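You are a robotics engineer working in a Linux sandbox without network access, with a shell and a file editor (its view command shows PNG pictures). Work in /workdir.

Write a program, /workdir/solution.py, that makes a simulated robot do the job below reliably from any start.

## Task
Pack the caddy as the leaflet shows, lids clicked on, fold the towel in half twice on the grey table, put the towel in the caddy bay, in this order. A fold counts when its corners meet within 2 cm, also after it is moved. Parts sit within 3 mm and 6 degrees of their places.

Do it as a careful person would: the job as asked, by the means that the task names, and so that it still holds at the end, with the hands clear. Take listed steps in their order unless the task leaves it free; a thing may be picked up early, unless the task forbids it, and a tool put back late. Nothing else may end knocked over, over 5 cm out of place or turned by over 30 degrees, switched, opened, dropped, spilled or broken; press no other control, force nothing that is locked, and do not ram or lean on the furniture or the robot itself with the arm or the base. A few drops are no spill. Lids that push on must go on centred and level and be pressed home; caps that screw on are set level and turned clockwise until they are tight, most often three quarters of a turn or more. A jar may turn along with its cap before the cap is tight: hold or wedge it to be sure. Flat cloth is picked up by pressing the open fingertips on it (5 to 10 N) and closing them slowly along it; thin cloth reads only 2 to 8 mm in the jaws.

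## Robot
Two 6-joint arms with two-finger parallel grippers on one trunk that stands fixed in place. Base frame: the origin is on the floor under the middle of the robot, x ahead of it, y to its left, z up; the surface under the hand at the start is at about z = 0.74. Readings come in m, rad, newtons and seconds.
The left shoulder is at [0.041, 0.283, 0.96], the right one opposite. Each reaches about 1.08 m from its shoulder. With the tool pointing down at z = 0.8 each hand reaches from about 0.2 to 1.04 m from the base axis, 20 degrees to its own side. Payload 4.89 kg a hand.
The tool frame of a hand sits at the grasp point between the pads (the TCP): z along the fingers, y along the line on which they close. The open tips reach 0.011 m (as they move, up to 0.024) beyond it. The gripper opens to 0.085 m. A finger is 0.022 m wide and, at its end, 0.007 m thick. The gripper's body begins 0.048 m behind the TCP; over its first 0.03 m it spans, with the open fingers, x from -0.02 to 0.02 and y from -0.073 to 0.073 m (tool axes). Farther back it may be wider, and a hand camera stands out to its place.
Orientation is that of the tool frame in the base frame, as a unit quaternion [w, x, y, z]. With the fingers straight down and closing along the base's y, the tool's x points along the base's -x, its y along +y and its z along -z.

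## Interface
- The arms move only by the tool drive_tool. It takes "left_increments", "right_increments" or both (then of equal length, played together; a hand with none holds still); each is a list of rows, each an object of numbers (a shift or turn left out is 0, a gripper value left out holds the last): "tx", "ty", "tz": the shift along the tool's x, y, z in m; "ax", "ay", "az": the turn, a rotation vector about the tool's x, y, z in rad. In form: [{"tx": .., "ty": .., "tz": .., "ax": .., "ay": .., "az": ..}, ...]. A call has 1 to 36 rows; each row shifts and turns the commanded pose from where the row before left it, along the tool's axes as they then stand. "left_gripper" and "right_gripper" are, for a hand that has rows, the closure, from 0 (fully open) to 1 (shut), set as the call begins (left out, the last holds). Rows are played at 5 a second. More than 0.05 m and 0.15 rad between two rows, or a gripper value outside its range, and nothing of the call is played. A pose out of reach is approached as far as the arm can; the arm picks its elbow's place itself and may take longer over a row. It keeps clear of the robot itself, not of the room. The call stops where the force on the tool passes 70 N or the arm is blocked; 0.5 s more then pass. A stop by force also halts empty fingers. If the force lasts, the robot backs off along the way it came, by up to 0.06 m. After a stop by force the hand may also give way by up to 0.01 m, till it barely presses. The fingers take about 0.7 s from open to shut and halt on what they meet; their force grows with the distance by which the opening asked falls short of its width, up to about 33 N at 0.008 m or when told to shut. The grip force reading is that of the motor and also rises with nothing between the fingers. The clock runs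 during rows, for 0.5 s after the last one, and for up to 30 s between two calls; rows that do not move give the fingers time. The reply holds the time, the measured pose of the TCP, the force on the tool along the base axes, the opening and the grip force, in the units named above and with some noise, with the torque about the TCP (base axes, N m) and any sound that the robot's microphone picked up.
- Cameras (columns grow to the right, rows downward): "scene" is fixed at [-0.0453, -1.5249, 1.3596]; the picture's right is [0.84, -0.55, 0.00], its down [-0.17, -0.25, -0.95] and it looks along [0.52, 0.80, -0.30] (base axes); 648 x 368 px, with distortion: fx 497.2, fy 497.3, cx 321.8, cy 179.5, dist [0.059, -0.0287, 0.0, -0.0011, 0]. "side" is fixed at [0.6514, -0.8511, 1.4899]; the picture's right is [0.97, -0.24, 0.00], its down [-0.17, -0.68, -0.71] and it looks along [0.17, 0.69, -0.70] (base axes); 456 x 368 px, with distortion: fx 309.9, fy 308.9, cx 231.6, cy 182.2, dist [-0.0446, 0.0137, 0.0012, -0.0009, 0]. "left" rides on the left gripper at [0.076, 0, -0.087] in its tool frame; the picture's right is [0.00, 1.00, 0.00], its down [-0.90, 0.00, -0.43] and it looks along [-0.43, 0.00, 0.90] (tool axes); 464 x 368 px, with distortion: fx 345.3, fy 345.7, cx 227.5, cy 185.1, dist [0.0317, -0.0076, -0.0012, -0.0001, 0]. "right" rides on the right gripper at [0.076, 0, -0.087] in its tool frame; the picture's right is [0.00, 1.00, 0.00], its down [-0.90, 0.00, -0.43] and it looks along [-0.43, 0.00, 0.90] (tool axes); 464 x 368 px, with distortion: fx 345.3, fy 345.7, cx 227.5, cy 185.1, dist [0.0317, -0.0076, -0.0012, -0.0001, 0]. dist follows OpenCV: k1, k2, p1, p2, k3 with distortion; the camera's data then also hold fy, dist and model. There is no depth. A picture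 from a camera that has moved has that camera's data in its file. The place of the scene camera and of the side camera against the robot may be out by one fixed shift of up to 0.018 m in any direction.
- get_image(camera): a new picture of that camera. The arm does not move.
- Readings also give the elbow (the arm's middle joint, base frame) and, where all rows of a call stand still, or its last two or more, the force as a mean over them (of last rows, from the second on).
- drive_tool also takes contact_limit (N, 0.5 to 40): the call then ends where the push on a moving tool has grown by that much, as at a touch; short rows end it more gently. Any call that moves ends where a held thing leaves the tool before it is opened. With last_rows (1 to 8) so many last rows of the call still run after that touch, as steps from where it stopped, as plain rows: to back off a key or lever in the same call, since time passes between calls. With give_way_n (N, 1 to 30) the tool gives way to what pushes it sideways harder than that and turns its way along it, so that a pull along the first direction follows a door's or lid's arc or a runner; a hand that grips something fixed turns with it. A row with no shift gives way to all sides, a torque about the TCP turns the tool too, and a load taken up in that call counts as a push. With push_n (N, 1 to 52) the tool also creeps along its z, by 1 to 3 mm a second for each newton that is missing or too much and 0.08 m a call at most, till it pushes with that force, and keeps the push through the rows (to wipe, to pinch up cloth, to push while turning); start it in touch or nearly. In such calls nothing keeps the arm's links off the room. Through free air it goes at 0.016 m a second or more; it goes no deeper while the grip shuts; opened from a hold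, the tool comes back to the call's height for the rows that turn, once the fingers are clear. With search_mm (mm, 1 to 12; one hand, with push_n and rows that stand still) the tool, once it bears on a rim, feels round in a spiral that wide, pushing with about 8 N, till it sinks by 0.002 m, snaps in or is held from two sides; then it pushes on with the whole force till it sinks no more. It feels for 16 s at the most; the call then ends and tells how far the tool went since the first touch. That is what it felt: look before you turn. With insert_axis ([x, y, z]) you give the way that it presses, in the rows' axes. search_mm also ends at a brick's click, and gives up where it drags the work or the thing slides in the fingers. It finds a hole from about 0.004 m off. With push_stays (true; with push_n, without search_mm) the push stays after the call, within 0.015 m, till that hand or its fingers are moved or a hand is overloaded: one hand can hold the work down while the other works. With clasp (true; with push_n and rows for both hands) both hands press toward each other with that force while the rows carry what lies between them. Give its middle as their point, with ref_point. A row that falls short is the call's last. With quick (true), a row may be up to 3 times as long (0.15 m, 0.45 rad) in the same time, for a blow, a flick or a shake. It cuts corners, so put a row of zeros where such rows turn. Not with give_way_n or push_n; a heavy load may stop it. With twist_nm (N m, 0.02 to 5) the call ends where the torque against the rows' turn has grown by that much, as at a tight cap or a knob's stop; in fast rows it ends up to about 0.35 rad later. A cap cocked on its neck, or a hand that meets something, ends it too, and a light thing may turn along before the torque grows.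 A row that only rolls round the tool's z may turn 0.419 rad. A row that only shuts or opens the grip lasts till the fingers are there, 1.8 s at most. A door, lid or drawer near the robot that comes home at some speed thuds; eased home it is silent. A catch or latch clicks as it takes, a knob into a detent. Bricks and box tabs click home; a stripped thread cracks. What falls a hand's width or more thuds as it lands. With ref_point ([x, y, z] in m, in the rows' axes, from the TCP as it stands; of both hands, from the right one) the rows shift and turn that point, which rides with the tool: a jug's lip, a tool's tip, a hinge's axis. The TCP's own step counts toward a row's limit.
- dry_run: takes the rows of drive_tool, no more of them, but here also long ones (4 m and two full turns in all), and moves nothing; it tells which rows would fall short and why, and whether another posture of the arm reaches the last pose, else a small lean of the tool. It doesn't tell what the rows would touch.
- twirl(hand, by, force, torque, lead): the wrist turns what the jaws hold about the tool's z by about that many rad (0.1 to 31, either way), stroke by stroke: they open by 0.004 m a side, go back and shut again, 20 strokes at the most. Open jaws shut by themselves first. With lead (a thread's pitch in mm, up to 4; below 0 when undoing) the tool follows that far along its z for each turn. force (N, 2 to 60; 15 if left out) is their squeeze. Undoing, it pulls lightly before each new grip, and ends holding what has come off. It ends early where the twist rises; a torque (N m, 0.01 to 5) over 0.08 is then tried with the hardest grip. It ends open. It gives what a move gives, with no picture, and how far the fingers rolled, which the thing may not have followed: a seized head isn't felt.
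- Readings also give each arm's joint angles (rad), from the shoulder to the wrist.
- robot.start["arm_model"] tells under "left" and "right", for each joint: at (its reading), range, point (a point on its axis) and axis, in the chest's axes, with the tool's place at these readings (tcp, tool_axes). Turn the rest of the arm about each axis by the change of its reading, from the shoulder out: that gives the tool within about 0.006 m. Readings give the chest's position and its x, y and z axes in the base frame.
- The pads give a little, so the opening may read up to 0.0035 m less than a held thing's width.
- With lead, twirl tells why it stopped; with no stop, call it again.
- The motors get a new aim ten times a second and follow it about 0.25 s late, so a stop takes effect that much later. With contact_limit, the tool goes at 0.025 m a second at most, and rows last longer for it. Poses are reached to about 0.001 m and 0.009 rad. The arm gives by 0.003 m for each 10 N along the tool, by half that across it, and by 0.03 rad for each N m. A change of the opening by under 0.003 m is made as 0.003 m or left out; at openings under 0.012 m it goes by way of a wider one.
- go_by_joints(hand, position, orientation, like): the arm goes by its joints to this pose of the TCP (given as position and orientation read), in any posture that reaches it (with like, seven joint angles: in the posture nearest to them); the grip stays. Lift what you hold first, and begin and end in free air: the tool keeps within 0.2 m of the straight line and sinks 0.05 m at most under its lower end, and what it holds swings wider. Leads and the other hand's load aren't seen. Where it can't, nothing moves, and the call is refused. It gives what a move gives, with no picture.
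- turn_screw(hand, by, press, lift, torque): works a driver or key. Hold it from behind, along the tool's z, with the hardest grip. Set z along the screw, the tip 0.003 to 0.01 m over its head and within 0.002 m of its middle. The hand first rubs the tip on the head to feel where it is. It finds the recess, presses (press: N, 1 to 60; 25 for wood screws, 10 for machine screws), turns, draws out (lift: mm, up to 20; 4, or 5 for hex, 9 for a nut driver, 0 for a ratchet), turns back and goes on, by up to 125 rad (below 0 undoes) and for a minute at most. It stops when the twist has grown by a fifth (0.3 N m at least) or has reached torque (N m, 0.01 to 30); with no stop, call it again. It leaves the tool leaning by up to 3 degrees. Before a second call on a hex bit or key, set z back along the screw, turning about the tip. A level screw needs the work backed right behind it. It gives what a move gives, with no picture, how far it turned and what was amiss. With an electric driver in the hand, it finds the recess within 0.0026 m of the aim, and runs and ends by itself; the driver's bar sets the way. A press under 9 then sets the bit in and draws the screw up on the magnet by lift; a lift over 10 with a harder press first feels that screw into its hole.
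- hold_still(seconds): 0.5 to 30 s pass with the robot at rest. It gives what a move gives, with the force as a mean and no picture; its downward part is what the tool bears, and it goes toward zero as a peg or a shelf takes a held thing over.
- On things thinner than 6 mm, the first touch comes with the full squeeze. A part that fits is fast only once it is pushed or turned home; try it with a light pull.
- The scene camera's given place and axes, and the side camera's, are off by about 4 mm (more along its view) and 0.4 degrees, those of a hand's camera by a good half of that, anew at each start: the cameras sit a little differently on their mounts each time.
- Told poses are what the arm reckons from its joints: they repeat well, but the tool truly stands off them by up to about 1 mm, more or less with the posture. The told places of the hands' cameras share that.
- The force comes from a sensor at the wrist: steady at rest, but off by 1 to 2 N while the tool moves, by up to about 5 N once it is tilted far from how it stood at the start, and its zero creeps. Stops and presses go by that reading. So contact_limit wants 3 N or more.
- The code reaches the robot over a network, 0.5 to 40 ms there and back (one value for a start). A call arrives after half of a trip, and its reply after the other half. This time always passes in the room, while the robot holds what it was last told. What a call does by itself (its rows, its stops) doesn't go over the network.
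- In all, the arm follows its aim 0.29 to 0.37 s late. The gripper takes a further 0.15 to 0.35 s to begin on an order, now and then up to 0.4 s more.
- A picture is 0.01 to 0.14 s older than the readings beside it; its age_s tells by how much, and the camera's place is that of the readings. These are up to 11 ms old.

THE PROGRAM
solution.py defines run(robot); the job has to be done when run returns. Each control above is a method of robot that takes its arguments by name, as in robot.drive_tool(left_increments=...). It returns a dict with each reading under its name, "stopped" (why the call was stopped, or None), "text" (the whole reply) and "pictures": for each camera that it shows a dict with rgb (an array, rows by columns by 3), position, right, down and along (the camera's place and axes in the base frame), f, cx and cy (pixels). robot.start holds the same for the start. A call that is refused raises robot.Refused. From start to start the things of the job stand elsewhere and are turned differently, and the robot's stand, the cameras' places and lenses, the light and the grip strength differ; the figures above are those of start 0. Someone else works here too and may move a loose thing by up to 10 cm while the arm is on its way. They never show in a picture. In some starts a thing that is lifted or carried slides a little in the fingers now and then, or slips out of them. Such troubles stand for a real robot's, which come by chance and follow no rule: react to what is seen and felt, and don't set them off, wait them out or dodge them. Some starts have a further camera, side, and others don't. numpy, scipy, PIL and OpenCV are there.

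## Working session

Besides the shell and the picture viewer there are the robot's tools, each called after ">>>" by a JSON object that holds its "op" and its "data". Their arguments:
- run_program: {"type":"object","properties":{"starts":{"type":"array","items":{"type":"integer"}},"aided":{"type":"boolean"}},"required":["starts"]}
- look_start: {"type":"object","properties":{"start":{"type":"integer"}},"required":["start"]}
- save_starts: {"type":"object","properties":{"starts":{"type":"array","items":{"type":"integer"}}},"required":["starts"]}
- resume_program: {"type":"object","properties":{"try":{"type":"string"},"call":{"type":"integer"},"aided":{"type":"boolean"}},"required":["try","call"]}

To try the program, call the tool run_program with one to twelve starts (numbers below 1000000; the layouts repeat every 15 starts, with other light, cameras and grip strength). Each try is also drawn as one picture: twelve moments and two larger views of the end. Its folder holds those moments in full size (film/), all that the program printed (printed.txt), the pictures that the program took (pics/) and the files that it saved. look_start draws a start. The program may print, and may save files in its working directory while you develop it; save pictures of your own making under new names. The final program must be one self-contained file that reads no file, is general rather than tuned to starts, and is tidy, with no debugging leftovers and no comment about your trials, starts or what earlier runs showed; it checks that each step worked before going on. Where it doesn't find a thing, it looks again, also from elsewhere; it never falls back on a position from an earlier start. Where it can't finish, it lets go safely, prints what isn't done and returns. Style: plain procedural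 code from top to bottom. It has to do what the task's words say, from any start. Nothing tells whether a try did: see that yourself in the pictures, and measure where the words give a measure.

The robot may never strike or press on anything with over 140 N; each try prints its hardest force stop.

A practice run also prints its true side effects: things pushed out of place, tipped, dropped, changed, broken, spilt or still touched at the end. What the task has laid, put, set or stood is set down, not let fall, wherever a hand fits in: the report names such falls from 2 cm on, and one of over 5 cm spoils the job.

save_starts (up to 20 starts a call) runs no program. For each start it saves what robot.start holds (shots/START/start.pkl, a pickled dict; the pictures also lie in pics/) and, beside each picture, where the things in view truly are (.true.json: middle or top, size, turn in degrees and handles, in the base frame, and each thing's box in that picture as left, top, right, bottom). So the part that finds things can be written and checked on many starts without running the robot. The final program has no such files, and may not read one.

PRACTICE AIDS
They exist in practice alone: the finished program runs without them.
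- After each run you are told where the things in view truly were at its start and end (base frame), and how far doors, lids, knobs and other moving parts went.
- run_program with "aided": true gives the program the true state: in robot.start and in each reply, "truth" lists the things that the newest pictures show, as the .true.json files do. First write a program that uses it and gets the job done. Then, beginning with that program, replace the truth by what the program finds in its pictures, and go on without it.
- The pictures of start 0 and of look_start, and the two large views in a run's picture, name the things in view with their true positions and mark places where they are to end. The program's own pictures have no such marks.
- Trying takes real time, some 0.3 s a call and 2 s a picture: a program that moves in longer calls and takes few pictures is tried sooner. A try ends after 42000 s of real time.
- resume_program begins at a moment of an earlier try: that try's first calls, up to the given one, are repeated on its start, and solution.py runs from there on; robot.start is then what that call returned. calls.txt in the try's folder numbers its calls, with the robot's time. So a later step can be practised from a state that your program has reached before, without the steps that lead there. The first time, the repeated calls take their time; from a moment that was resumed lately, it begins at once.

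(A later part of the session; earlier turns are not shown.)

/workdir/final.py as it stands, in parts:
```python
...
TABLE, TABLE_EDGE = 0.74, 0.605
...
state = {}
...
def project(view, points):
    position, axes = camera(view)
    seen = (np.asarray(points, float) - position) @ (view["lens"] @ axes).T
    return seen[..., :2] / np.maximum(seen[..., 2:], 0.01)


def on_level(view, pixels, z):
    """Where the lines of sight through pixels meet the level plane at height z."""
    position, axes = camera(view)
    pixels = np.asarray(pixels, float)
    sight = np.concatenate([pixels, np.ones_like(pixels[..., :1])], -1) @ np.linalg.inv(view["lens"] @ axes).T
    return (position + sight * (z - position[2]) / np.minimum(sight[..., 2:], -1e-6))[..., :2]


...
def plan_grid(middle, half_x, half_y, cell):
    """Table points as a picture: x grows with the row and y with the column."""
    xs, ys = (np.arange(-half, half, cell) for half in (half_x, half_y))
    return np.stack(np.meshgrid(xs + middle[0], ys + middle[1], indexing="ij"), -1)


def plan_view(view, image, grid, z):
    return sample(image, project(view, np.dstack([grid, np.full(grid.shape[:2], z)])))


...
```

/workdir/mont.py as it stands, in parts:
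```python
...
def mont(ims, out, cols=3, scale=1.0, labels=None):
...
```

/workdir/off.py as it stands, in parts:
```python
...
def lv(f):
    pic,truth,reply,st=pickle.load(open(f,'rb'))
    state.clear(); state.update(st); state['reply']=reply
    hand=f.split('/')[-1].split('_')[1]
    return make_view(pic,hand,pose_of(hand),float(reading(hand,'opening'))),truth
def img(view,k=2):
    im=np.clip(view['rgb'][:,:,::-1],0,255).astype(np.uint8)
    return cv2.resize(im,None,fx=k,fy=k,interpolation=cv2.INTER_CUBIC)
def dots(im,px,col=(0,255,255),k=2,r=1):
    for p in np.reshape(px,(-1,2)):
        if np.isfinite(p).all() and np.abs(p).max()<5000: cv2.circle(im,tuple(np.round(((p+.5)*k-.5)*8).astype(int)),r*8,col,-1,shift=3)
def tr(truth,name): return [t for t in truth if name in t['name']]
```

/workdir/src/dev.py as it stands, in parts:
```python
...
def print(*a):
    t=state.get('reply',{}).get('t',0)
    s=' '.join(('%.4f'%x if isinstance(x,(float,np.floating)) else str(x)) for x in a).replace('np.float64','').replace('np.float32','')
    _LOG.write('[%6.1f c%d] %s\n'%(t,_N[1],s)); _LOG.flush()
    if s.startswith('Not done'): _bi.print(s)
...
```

```bash
cd /workdir && cat tc.py off.py mont.py; python3 tc.py 012 14 574-900; python3 tc.py 012 17 544-900
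```

```text
import sys,re
run=sys.argv[1]
for s in sys.argv[2].split(','):
    L=open(f'runs/{run}_start{s}/log.txt').read().split('PACKED')[-1].splitlines()
    print('==',s); n=0
    lo,hi=(int(x) for x in sys.argv[3].split('-')) if len(sys.argv)>3 else (0,9999)
    for l in L:
        m=re.match(r'\[ *[\d.]+ c(\d+)\] *(.*)',l)
        if not m or not lo<=int(m[1])<=hi: continue
        t=m[2].replace('array(','').replace(')','').replace('(','')
        if t.startswith('holding'):
            v=re.findall(r"'(\w)\w+', ([\d.]+), \[([^\]]*)\]",t); t='   h '+' '.join(f"{a}{float(b)*1000:.1f}[{','.join(str(round(float(x))) for x in c.split(','))}]" for a,b,c in v)
            print(t,end=''); continue
        if t.startswith(('heap corners','triangle corners','variant','!')) and len(sys.argv)<5: continue
        t=re.sub(r'(\d\.\d{3})\d+',r'\1',t).replace(', ',',').replace('PEEK ','')
        t=re.sub(r' +',' ',t); t=re.sub(r' open [\d.]+','',t)
        print('\n'+m[1],t[:170],end='')
    print()
import pickle,cv2,numpy as np,glob,sys
np.set_printoptions(precision=4,suppress=True,linewidth=200)
exec(open('/workdir/final.py').read())
from mont import mont
def lv(f):
    pic,truth,reply,st=pickle.load(open(f,'rb'))
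    state.clear(); state.update(st); state['reply']=reply
    hand=f.split('/')[-1].split('_')[1]
    return make_view(pic,hand,pose_of(hand),float(reading(hand,'opening'))),truth
def img(view,k=2):
    im=np.clip(view['rgb'][:,:,::-1],0,255).astype(np.uint8)
    return cv2.resize(im,None,fx=k,fy=k,interpolation=cv2.INTER_CUBIC)
def dots(im,px,col=(0,255,255),k=2,r=1):
    for p in np.reshape(px,(-1,2)):
        if np.isfinite(p).all() and np.abs(p).max()<5000: cv2.circle(im,tuple(np.round(((p+.5)*k-.5)*8).astype(int)),r*8,col,-1,shift=3)
def tr(truth,name): return [t for t in truth if name in t['name']]
import sys, cv2, numpy as np
def mont(ims, out, cols=3, scale=1.0, labels=None):
    ims=[cv2.imread(i) if isinstance(i,str) else i for i in ims]
    ims=[cv2.resize(i,None,fx=scale,fy=scale,interpolation=cv2.INTER_CUBIC if scale>1 else cv2.INTER_AREA) for i in ims]
    ims=[cv2.cvtColor(i,cv2.COLOR_GRAY2BGR) if i.ndim==2 else i for i in ims]
    h=max(i.shape[0] for i in ims); w=max(i.shape[1] for i in ims)
    rows=(len(ims)+cols-1)//cols
    M=np.zeros((rows*h,cols*w,3),np.uint8)
    for k,i in enumerate(ims):
        i=i.copy()
        if labels: cv2.putText(i,str(labels[k]),(4,14),cv2.FONT_HERSHEY_SIMPLEX,0.5,(0,255,255),1,cv2.LINE_AA)
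        M[k//cols*h:k//cols*h+i.shape[0],k%cols*w:k%cols*w+i.shape[1]]=i
    cv2.imwrite(out,M)
if __name__=='__main__':
    f=sys.argv[4:]
    mont(f,sys.argv[1],int(sys.argv[2]),float(sys.argv[3]),[ '/'.join(x.split('/')[-3::2]) for x in f])
== 14

574 survey [[903,356,5],[638,375,5],[631,-41,4],[901,-19,18]] d [266,481,375,416,474,271] top 26 tips []
574 near corners [[0.635,0.374],[ 0.629,-0.038]] 0.412 area 0.970
577 close look [[-0.041,-2.333],[ 3.222,-0.944]]
580 pressed {'left': 0.005,'right': 0.003} [[0.1,0. ,1. ],[0.6,1. ,8. ]]
586 pinched [[904,356,5],[654,358,2],[648,-22,6],[900,-20,18]] d [250,457,376,380,451,252] top 26 tips [[652,355,2],[649,-22,3]]   h r2.4[-1,0,6] l3.2[-2,1,6]   h r2.4[0,1,-1] l3.2[0,0,0]   h r2.4[0,1,-1] l3.2[0,-1,0]
589 hang2 [[550,384,-86],[564,356,167],[566,-25,171],[563,-26,-92]] d [255,483,410,381,462,263] top 175 tips [[566,352,167],[566,-26,167]]   h r2.4[0,1,0] l3.2[1,0,0]
591 draped [[645,381,3],[896,353,35],[896,-25,39],[639,-36,3]] d [255,479,417,378,467,260] top 43 tips [[897,350,36],[896,-26,35]]   h r2.4[0,1,0] l3.2[0,-1,0]
593 back [[645,381,4],[701,354,58],[699,-23,62],[638,-35,3]] d [82,412,416,377,398,86] top 67 tips [[700,351,59],[700,-24,59]]
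595 lower corners {'left': [0.643,0.378],'right': [ 0.640,-0.034]} 0.413   h r2.4[0,1,0] l3.2[0,0,1]
597 over [[645,380,3],[660,365,13],[655,-18,18],[638,-35,3]] d [23,398,415,383,401,28] top 22 tips [[658,362,14],[656,-18,15]]
599 opened [[645,380,3],[647,373,9],[647,-24,22],[639,-35,3]] d [9,404,415,397,408,23] top 22 tips []
603 rectangle 0.151 0.427 0.941 [[0.631,-0.042],[0.782,-0.042],[0.782,0.384],[0.631,0.384]]
604 fold1 [[645,380,3],[647,373,9],[647,-24,22],[639,-35,3]] d [9,404,415,397,408,23] top 22 tips []
607 close look [[-0.5, 9. ]]
610 pressed {'left': 0.006} [[-1.2,-0.9, 5.2]]
616 pinched [[645,380,3],[647,373,9],[646,-8,27],[642,-1,3]] d [9,389,381,381,374,25] top 27 tips [[666,5,5]]   h l8.8[-1,-2,6]
616 goal [0.667 0.354] from [0.666 0.004]   h l8.3[-1,-1,-1]
618 mid [[645,380,3],[647,373,9],[647,177,183],[642,172,156]] d [9,271,258,262,249,28] top 184 tips [[666,180,158]]   h l8.0[0,0,2]
620 over [[644,377,3],[645,372,8],[648,360,46],[644,344,22]] d [7,46,38,40,31,29] top 71 tips [[668,354,22]]
622 opened [[643,377,3],[644,372,9],[655,385,52],[643,368,47]] d [8,51,45,46,38,21] top 52 tips []
625 left [[643,377,3],[643,372,8],[649,403,3],[638,384,31]] d [7,27,29,32,26,36] top 38 tips []
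627 pat 0.010
630 rectangle 0.159 0.232 0.903 [[0.632,0.179],[0.791,0.182],[0.787,0.414],[0.628,0.411]]
631 fold2 [[643,377,3],[643,371,8],[649,403,3],[637,386,30]] d [8,27,29,33,27,34] top 37 tips []
633 close look [[-0.282, 2.869]]
636 pressed {'right': 0.011} [[0.4,0.7,6. ]]
642 pinched [[645,383,3],[645,376,8],[653,409,3],[639,391,30]] d [9,27,29,34,27,35] top 38 tips [[711,224,10]]   h r10.4[0,0,5]   h r9.5[0,1,-1]
644 carry [[658,-238,66],[671,-211,78],[691,-199,52],[669,-185,81]] d [32,53,56,35,26,39] top 281 tips [[721,-225,258]]   h r9.5[1,0,2]
646 in bay [[652,-246,7],[673,-234,10],[691,-230,7],[669,-223,33]] d [24,42,39,19,26,35] top 52 tips [[726,-392,27]]
648 opened [[652,-246,7],[673,-234,10],[691,-230,7],[669,-223,33]] d [24,42,39,19,26,35] top 46 tips []
652 rectangle 0.163 0.228 0.888 [[0.635,-0.429],[0.798,-0.439],[0.812,-0.211],[0.649,-0.201]]
652 in caddy frame [[-0.092,-0.116],[0.070,-0.131],[0.091,0.095],[-0.071,0.110]]
653 end [[652,-246,7],[673,-234,10],[691,-230,7],[669,-223,33]] d [24,42,39,19,26,35] top 47 tips []
653 wall 6610.664
== 17

544 survey [[902,253,29],[663,295,5],[633,-117,7],[897,-107,17]] d [244,458,360,413,465,264] top 34 tips []
544 near corners [[0.661,0.29 ],[ 0.632,-0.119]] 0.410 area 0.923
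547 close look [[ 2.458,-0.666],[1.857,1.476]]
550 pressed {'left': 0.009,'right': 0.002} [[ 0. ,-0.6, 0.8],[1.1,0.7,8.5]]
556 pinched [[903,253,29],[684,270,13],[655,-95,6],[896,-109,17]] d [220,428,362,366,434,242] top 34 tips [[683,266,9],[657,-99,3]]   h r3.2[-1,-2,8] l2.0[1,1,0]   h r3.2[1,0,-1] l2.0[-1,0,1]   h r3.2[1,0,-1] l2.0[0,0,0]
559 hang2 [[528,295,-103],[564,267,167],[565,-101,168],[571,-105,-105]] d [274,481,402,368,461,273] top 168 tips [[564,264,162],[565,-104,163]]   h r3.2[1,0,0] l2.0[0,0,1]
561 draped [[634,297,5],[893,267,40],[893,-100,40],[634,-118,3]] d [263,475,415,367,465,262] top 40 tips [[893,264,35],[893,-103,35]]   h r3.2[1,0,-1] l2.0[0,0,1]
563 back [[634,296,6],[701,265,65],[698,-101,65],[632,-117,3]] d [95,406,413,366,393,92] top 65 tips [[700,263,60],[700,-103,60]]
565 lower corners {'left': [0.636,0.291],'right': [ 0.633,-0.118]} 0.410   h r3.5[1,1,2] l2.0[-1,0,3]
567 over [[634,297,3],[657,275,15],[650,-96,14],[632,-120,3]] d [34,393,417,371,396,32] top 36 tips [[655,273,11],[652,-99,10]]
569 opened [[638,292,5],[654,274,15],[650,-89,18],[638,-111,3]] d [26,381,403,363,386,29] top 31 tips []
573 rectangle 0.176 0.419 0.886 [[0.616,-0.123],[0.792,-0.123],[0.792,0.294],[0.616,0.294]]
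574 fold1 [[638,292,5],[654,274,15],[650,-88,19],[638,-111,3]] d [26,380,403,362,386,30] top 31 tips []
577 close look [[-0.5 , 7.833]]
580 pressed {'left': 0.008} [[-0.1,-0.3, 1.6]]
586 pinched [[638,292,5],[654,274,15],[652,-83,20],[643,-95,3]] d [26,376,387,357,369,23] top 31 tips [[681,-87,6]]   h l2.9[0,0,6]
586 goal [0.682 0.274] from [ 0.680 -0.086]   h l2.3[0,0,1]
588 mid [[638,292,5],[654,274,15],[650,106,156],[583,70,5]] d [26,240,229,219,216,169] top 170 tips [[681,95,164]]   h l2.3[1,1,1]
590 over [[638,291,5],[652,273,8],[656,279,11],[560,149,-32]] d [23,22,166,8,159,167] top 37 tips [[683,274,22]]
592 opened [[638,292,5],[653,274,11],[657,279,14],[561,149,-33]] d [24,25,167,7,161,168] top 46 tips []
595 left [[638,292,5],[653,274,11],[657,279,14],[561,149,-33]] d [24,25,167,7,161,168] top 37 tips []
597 pat 0.008
600 rectangle 0.223 0.261 0.739 [[0.574,0.023],[0.797,0.037],[0.782,0.298],[0.558,0.285]]
601 fold2 [[638,292,5],[653,274,11],[657,279,14],[561,149,-33]] d [24,25,167,7,161,168] top 37 tips []
606 scoop [[638,292,5],[653,274,11],[657,279,14],[560,149,-33]] d [24,25,167,7,162,169] top 37 tips []
608 pinched [[638,291,5],[653,272,13],[659,278,15],[559,145,-33]] d [25,27,170,9,165,173] top 40 tips [[675,92,19]]   h r5.2[-1,2,1]   h r5.2[0,0,-1]
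610 carry [[698,-338,18],[691,-326,66],[718,-329,65],[654,-337,148]] d [50,52,137,27,91,105] top 285 tips [[742,-324,258]]   h r5.2[0,2,2]
612 in bay [[697,-347,7],[695,-317,7],[721,-310,23],[645,-417,8]] d [30,47,87,31,112,132] top 57 tips [[728,-489,25]]
614 opened [[697,-347,7],[695,-316,8],[722,-308,23],[645,-417,8]] d [31,49,87,32,113,134] top 55 tips []
618 rectangle 0.184 0.221 0.786 [[0.659,-0.537],[0.842,-0.514],[0.814,-0.294],[0.631,-0.317]]
618 in caddy frame [[-0.065,-0.133],[0.115,-0.098],[0.072,0.119],[-0.108,0.083]]
619 end [[697,-347,7],[695,-316,8],[722,-308,23],[645,-417,8]] d [31,49,87,32,113,134] top 55 tips []
619 wall 5677.920
```

```bash
cd /workdir && ls runs/012_start14 | grep -E '^(5[7-9]|6)' | tr '\n' ' '; python3 mont.py v/a.png 4 0.9 $(ls runs/012_start14/{57[4-9],5[89]*,6*}*.png 2>/dev/null | grep -v film | head -16)
```

```text
573_left_survey.pkl 574_right_survey.png 576_left_edge_near.pkl 577_right_edge_near.pkl 586_scene_pinched.png 589_scene_hang2.png 591_scene_draped.png 593_scene_back.png 594_left_edge_near.pkl 595_right_edge_near.pkl 597_scene_over.png 599_scene_opened.png 603_right_survey.pkl 604_left_fold1.png 607_left_edge_near.pkl 616_right_pinched.png 618_right_mid.png 620_right_over.png 622_right_opened.png 625_right_left.png 630_right_survey.pkl 631_left_fold2.png 633_right_edge_near.pkl 642_left_pinched.png 644_left_carry.png 646_left_inbay.png 648_left_opened.png 652_right_stow_towel.pkl 653_left_end.png 
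```

View /workdir/v/a.png

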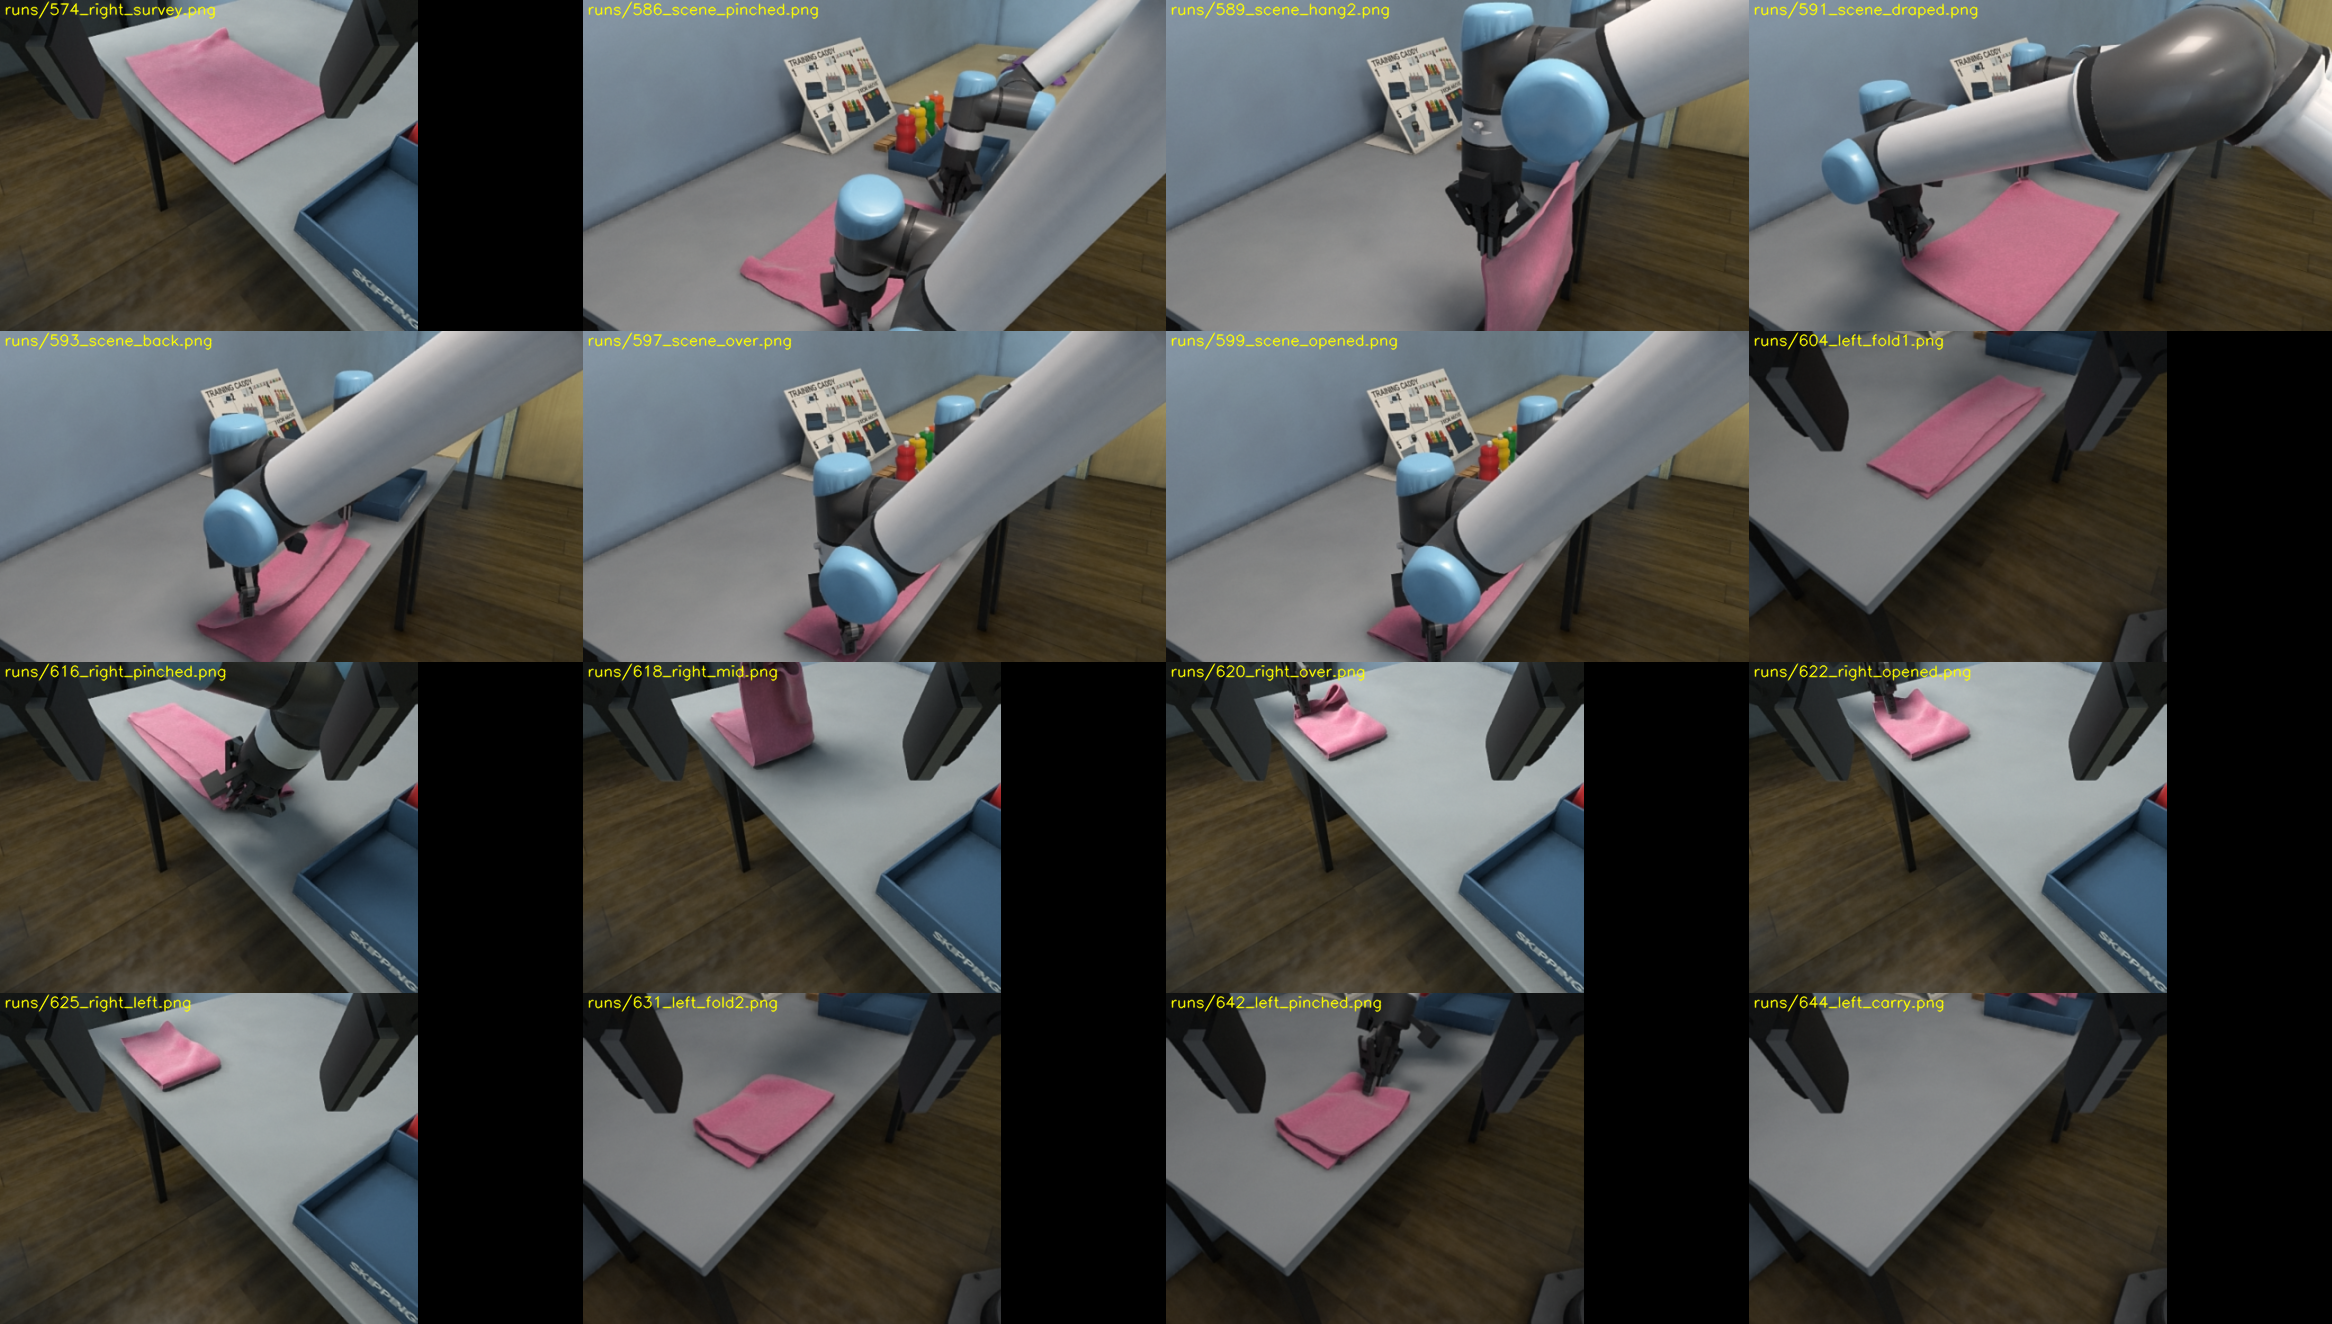

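```bash
cd /workdir && cat > t_y.py <<'E'
from off import *
ims=[]
for f in ['603_right_survey','607_left_edge_near','630_right_survey','652_right_stow_towel']:
    v,t=lv(f'runs/012_start14/{f}.pkl'); im=img(v)
    tw=tr(t,'towel')
    if tw:
        dots(im,project(v,np.array(tw[0]['own_corners'])),r=2)
    ims.append(im)
print(tw)
mont(ims,'v/a.png',2)
E
python3 t_y.py; cat runs/012_start14/printed.txt | tail -40; ls runs/012_start14 | grep -v -E '^[0-9]'
```

```text
[{'name': 'towel', 'centre': [0.727, -0.326, 0.759], 'corners': [[0.783, -0.418, 0.776], [0.803, -0.217, 0.761], [0.669, -0.223, 0.773], [0.649, -0.427, 0.761]], 'top_z': 0.787, 'own_corners': [[0.652, -0.246, 0.747], [0.673, -0.234, 0.75], [0.691, -0.23, 0.747], [0.669, -0.223, 0.773]], 'lies_open': 0.28}]
calls.txt
film
film.png
log.txt
pics
printed.txt
solution.py
```

View /workdir/v/a.png

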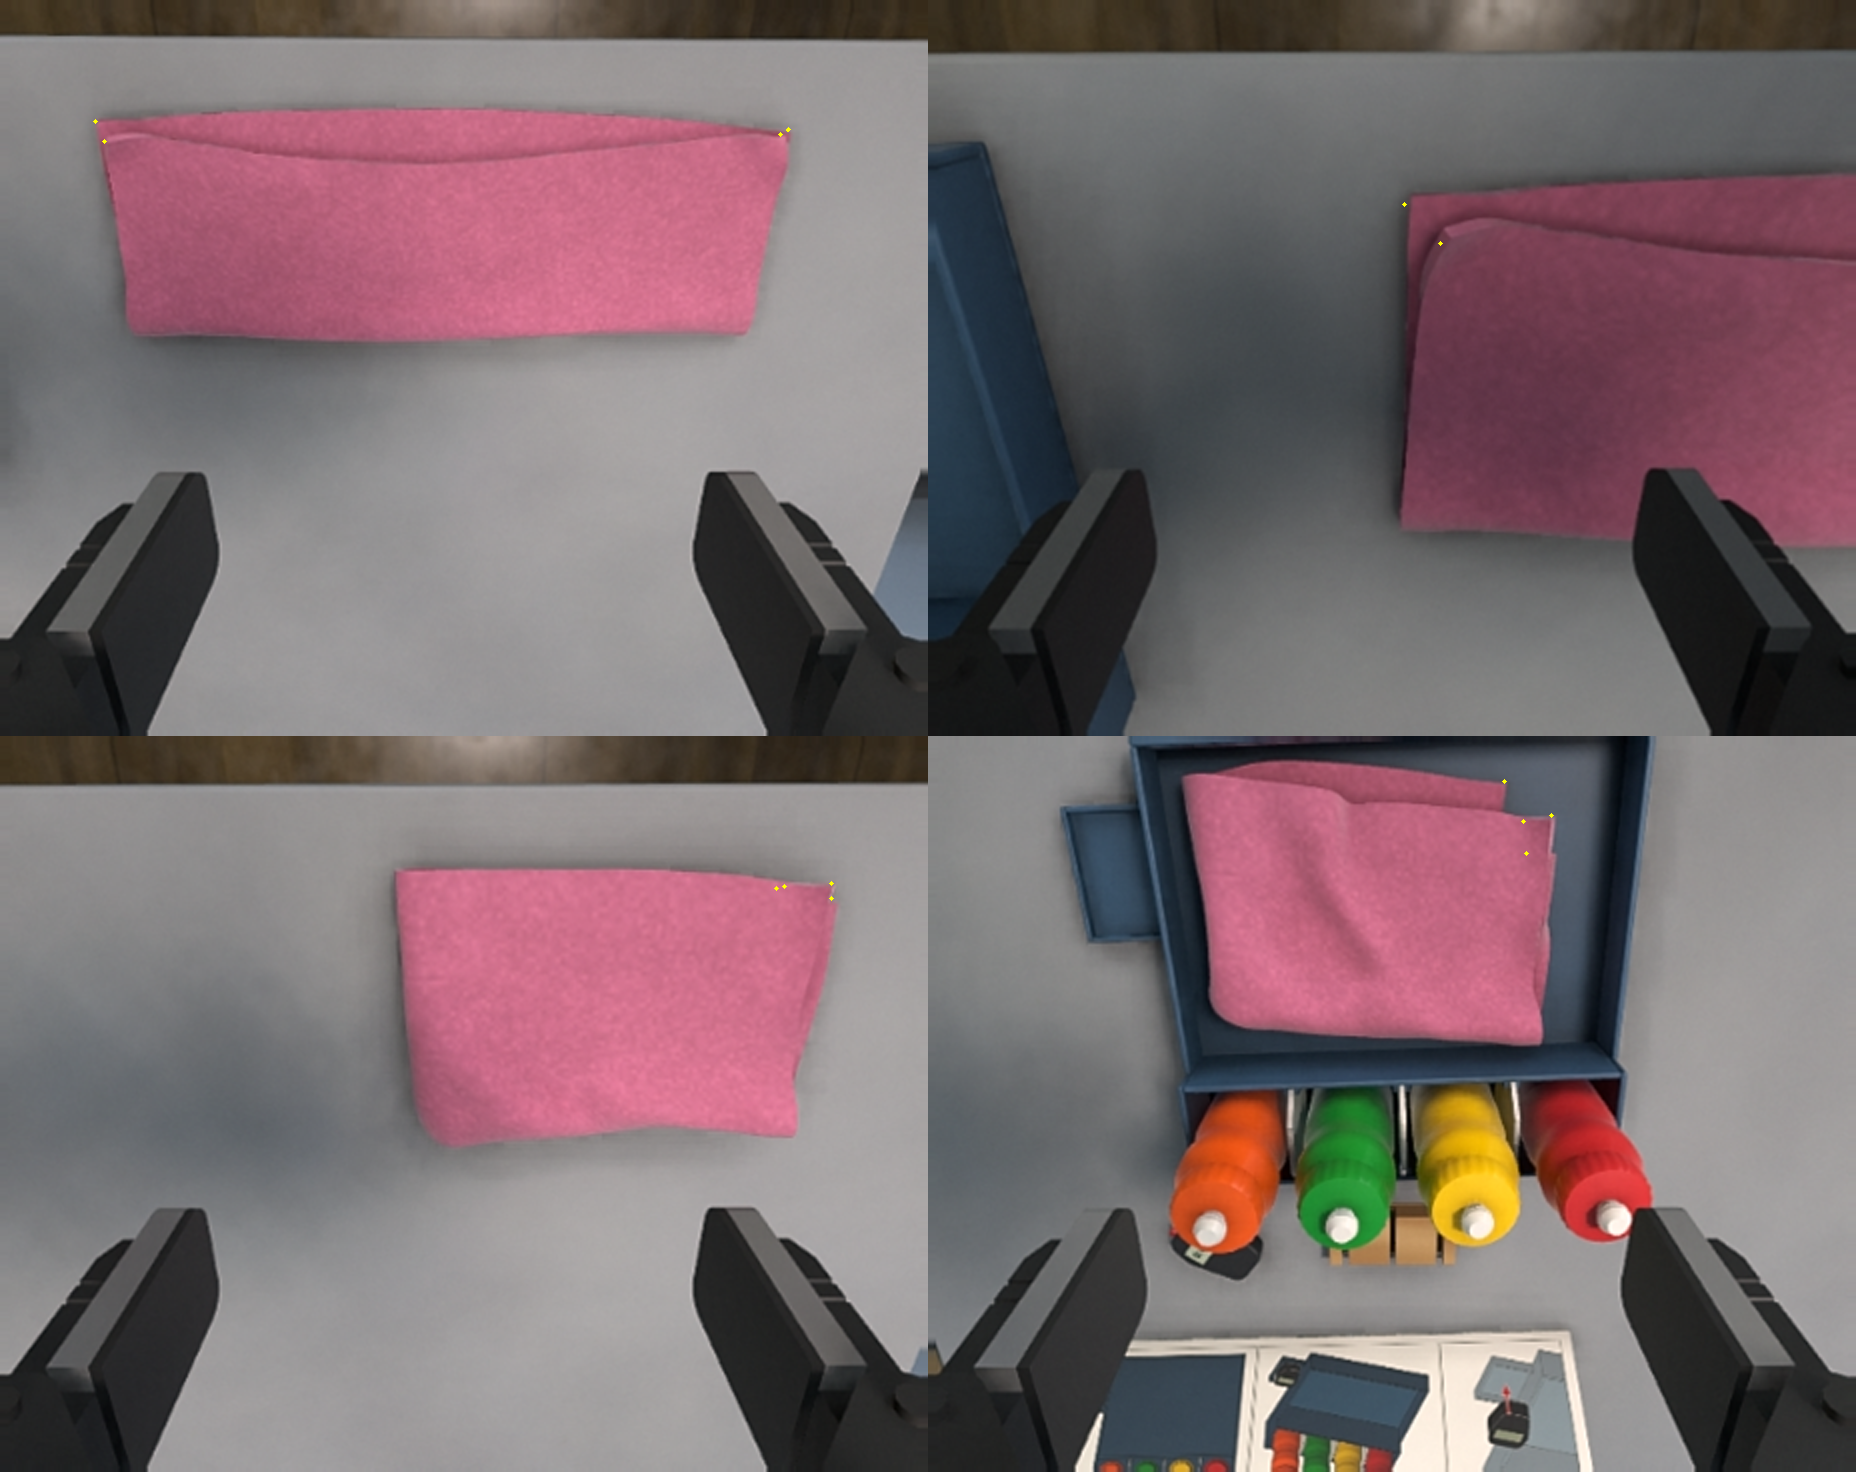

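```bash
cd /workdir && cat > t_y.py <<'E'
from off import *
import sys
def plan(f,cell=0.002,mid=(0.8,0.15),hx=0.25,hy=0.4):
    v,t=lv(f)
    g=plan_grid(mid,hx,hy,cell)
    im=np.clip(plan_view(v,v['rgb'],g,TABLE+0.005),0,255).astype(np.uint8)[::-1,::-1,::-1].copy()
    tw=tr(t or [],'towel')
    if tw:
        for k,c in enumerate(tw[0]['own_corners']):
            p=on_level(v,project(v,np.array(c)),TABLE+0.005)
            x,y=int((mid[1]+hy-p[1])/cell),int((mid[0]+hx-p[0])/cell)
            cv2.circle(im,(x,y),2,(0,255,255),-1); cv2.putText(im,'%d:%d'%(k,(c[2]-TABLE)*1000),(x+3,y-3),0,0.4,(0,255,0),1)
    return im
if __name__=='__main__':
    fs=sorted(glob.glob(sys.argv[1]))
    fs=fs[int(sys.argv[2]):int(sys.argv[3])]
    print(len(fs))
    mont([plan(f) for f in fs],'v/a.png',5,labels=[f.split('start')[1][:-4] for f in fs])
E
ls runs/012_start*/*_right_spread.pkl | wc -l; python3 t_y.py 'runs/012_start*/*_right_spread.pkl' 0 30
```

```text
37
30
```

View /workdir/v/a.png

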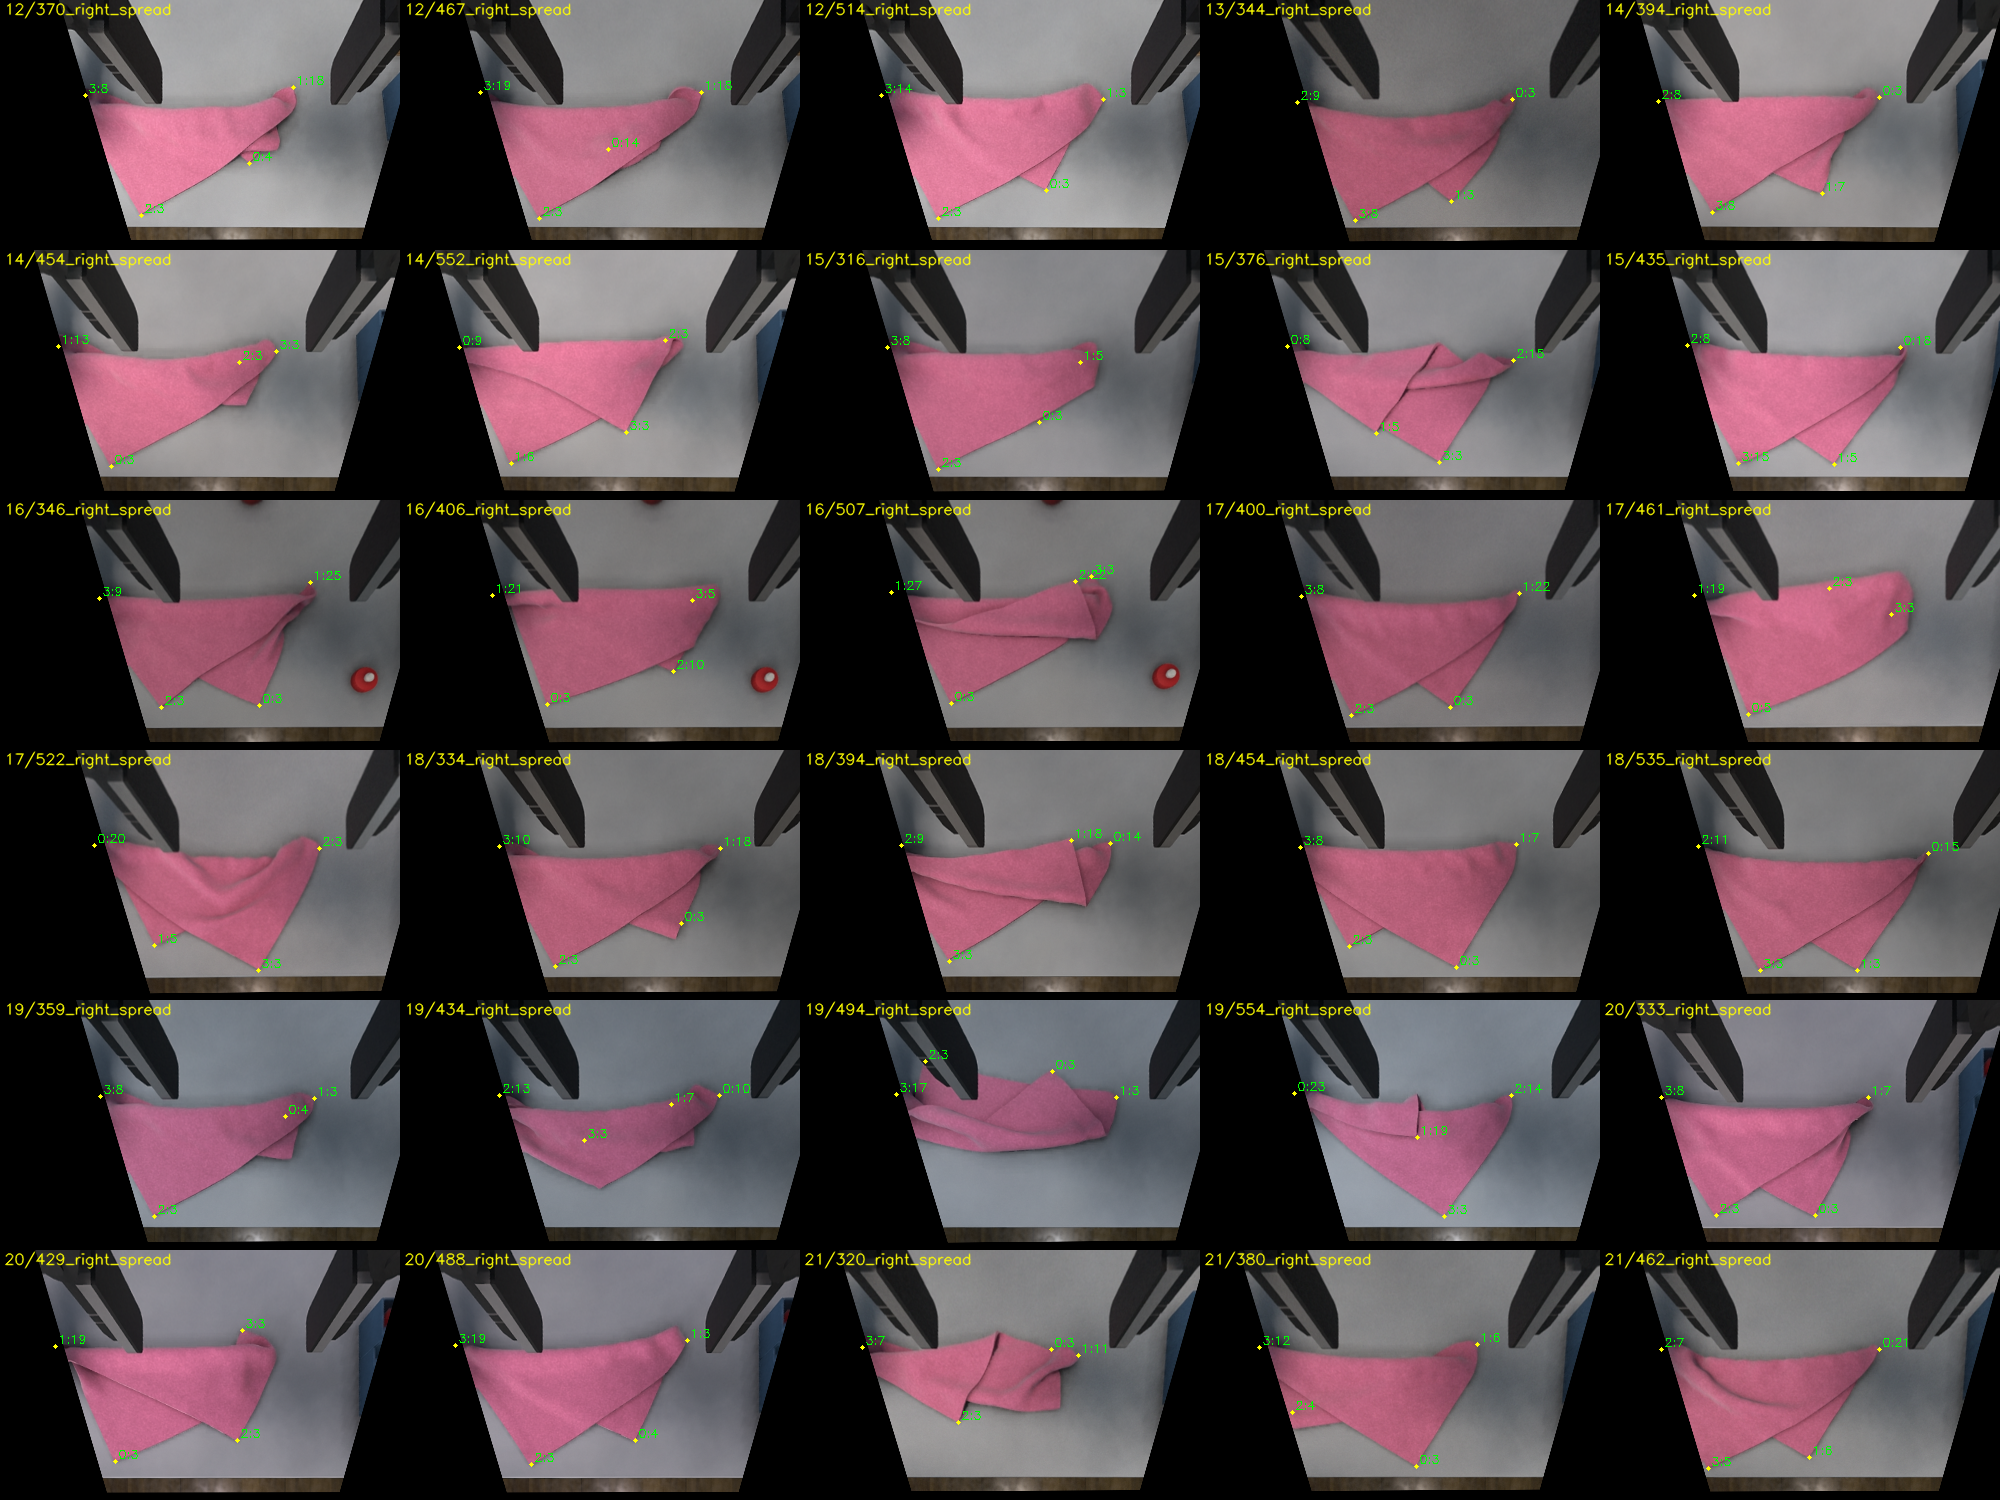

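```bash
cd /workdir && ls runs/012_start*/*_right_trail.pkl | wc -l; python3 t_y.py 'runs/012_start*/*_right_trail.pkl' 0 35; cp v/a.png v/b.png; cat > t_z.py <<'E'
from t_y import *
fs=[sorted(glob.glob(f'runs/012_start{s}/*_left_survey.pkl'))[0] for s in range(12,24)]
mont([plan(f,0.0013,(0.82,0.25),0.25,0.3) for f in fs],'v/a.png',4,labels=[f.split('start')[1][:-4] for f in fs])
for f in fs:
    v,t=lv(f); print(f, np.round((np.array(tr(t,'towel')[0]['own_corners'])-[0,0,TABLE])*1000).astype(int).tolist(), state['middle'], state['rack'][1]+.85)
E
python3 t_z.py
```

```text
54
35
runs/012_start12/332_left_survey.pkl [[930, 416, 3], [938, 257, 3], [853, 263, 33], [692, 411, 3]] 0.11251858190385142 0.5839999973773956
runs/012_start13/289_left_survey.pkl [[888, 278, 3], [902, 121, 3], [806, 122, 69], [656, 267, 3]] 0.08 0.39600000381469724
runs/012_start14/355_left_survey.pkl [[864, 443, 3], [878, 291, 2], [720, 184, 3], [653, 434, 3]] 0.16285423528294868 0.5470000267028808
runs/012_start15/276_left_survey.pkl [[890, 350, 3], [908, 199, 3], [805, 198, 56], [672, 371, 3]] 0.10784608086731734 0.49099997282028196
runs/012_start16/308_left_survey.pkl [[873, 335, 6], [881, 179, 3], [746, 131, 22], [642, 351, 3]] 0.08 0.4420000076293945
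runs/012_start17/361_left_survey.pkl [[921, 364, 3], [934, 206, 3], [834, 229, 47], [688, 360, 3]] 0.08 0.4799999952316284
runs/012_start18/296_left_survey.pkl [[887, 331, 4], [895, 172, 3], [808, 181, 45], [650, 316, 3]] 0.08 0.44000000357627866
runs/012_start19/321_left_survey.pkl [[856, 259, 4], [876, 100, 3], [751, 115, 70], [619, 256, 3]] 0.08 0.39699999094009397
runs/012_start20/294_left_survey.pkl [[863, 450, 4], [872, 287, 3], [744, 201, 3], [622, 431, 3]] 0.1581027179319496 0.5470000267028808
runs/012_start21/282_left_survey.pkl [[876, 424, 3], [890, 267, 2], [762, 206, 20], [639, 424, 3]] 0.15760377541257345 0.54200000166893
runs/012_start22/311_left_survey.pkl [[889, 357, 3], [885, 195, 3], [785, 249, 46], [657, 398, 3]] 0.10781874674028127 0.4969999849796295
runs/012_start23/322_left_survey.pkl [[853, 314, 3], [873, 160, 2], [771, 123, 43], [618, 298, 3]] 0.08392449608692751 0.4459999859333038
```

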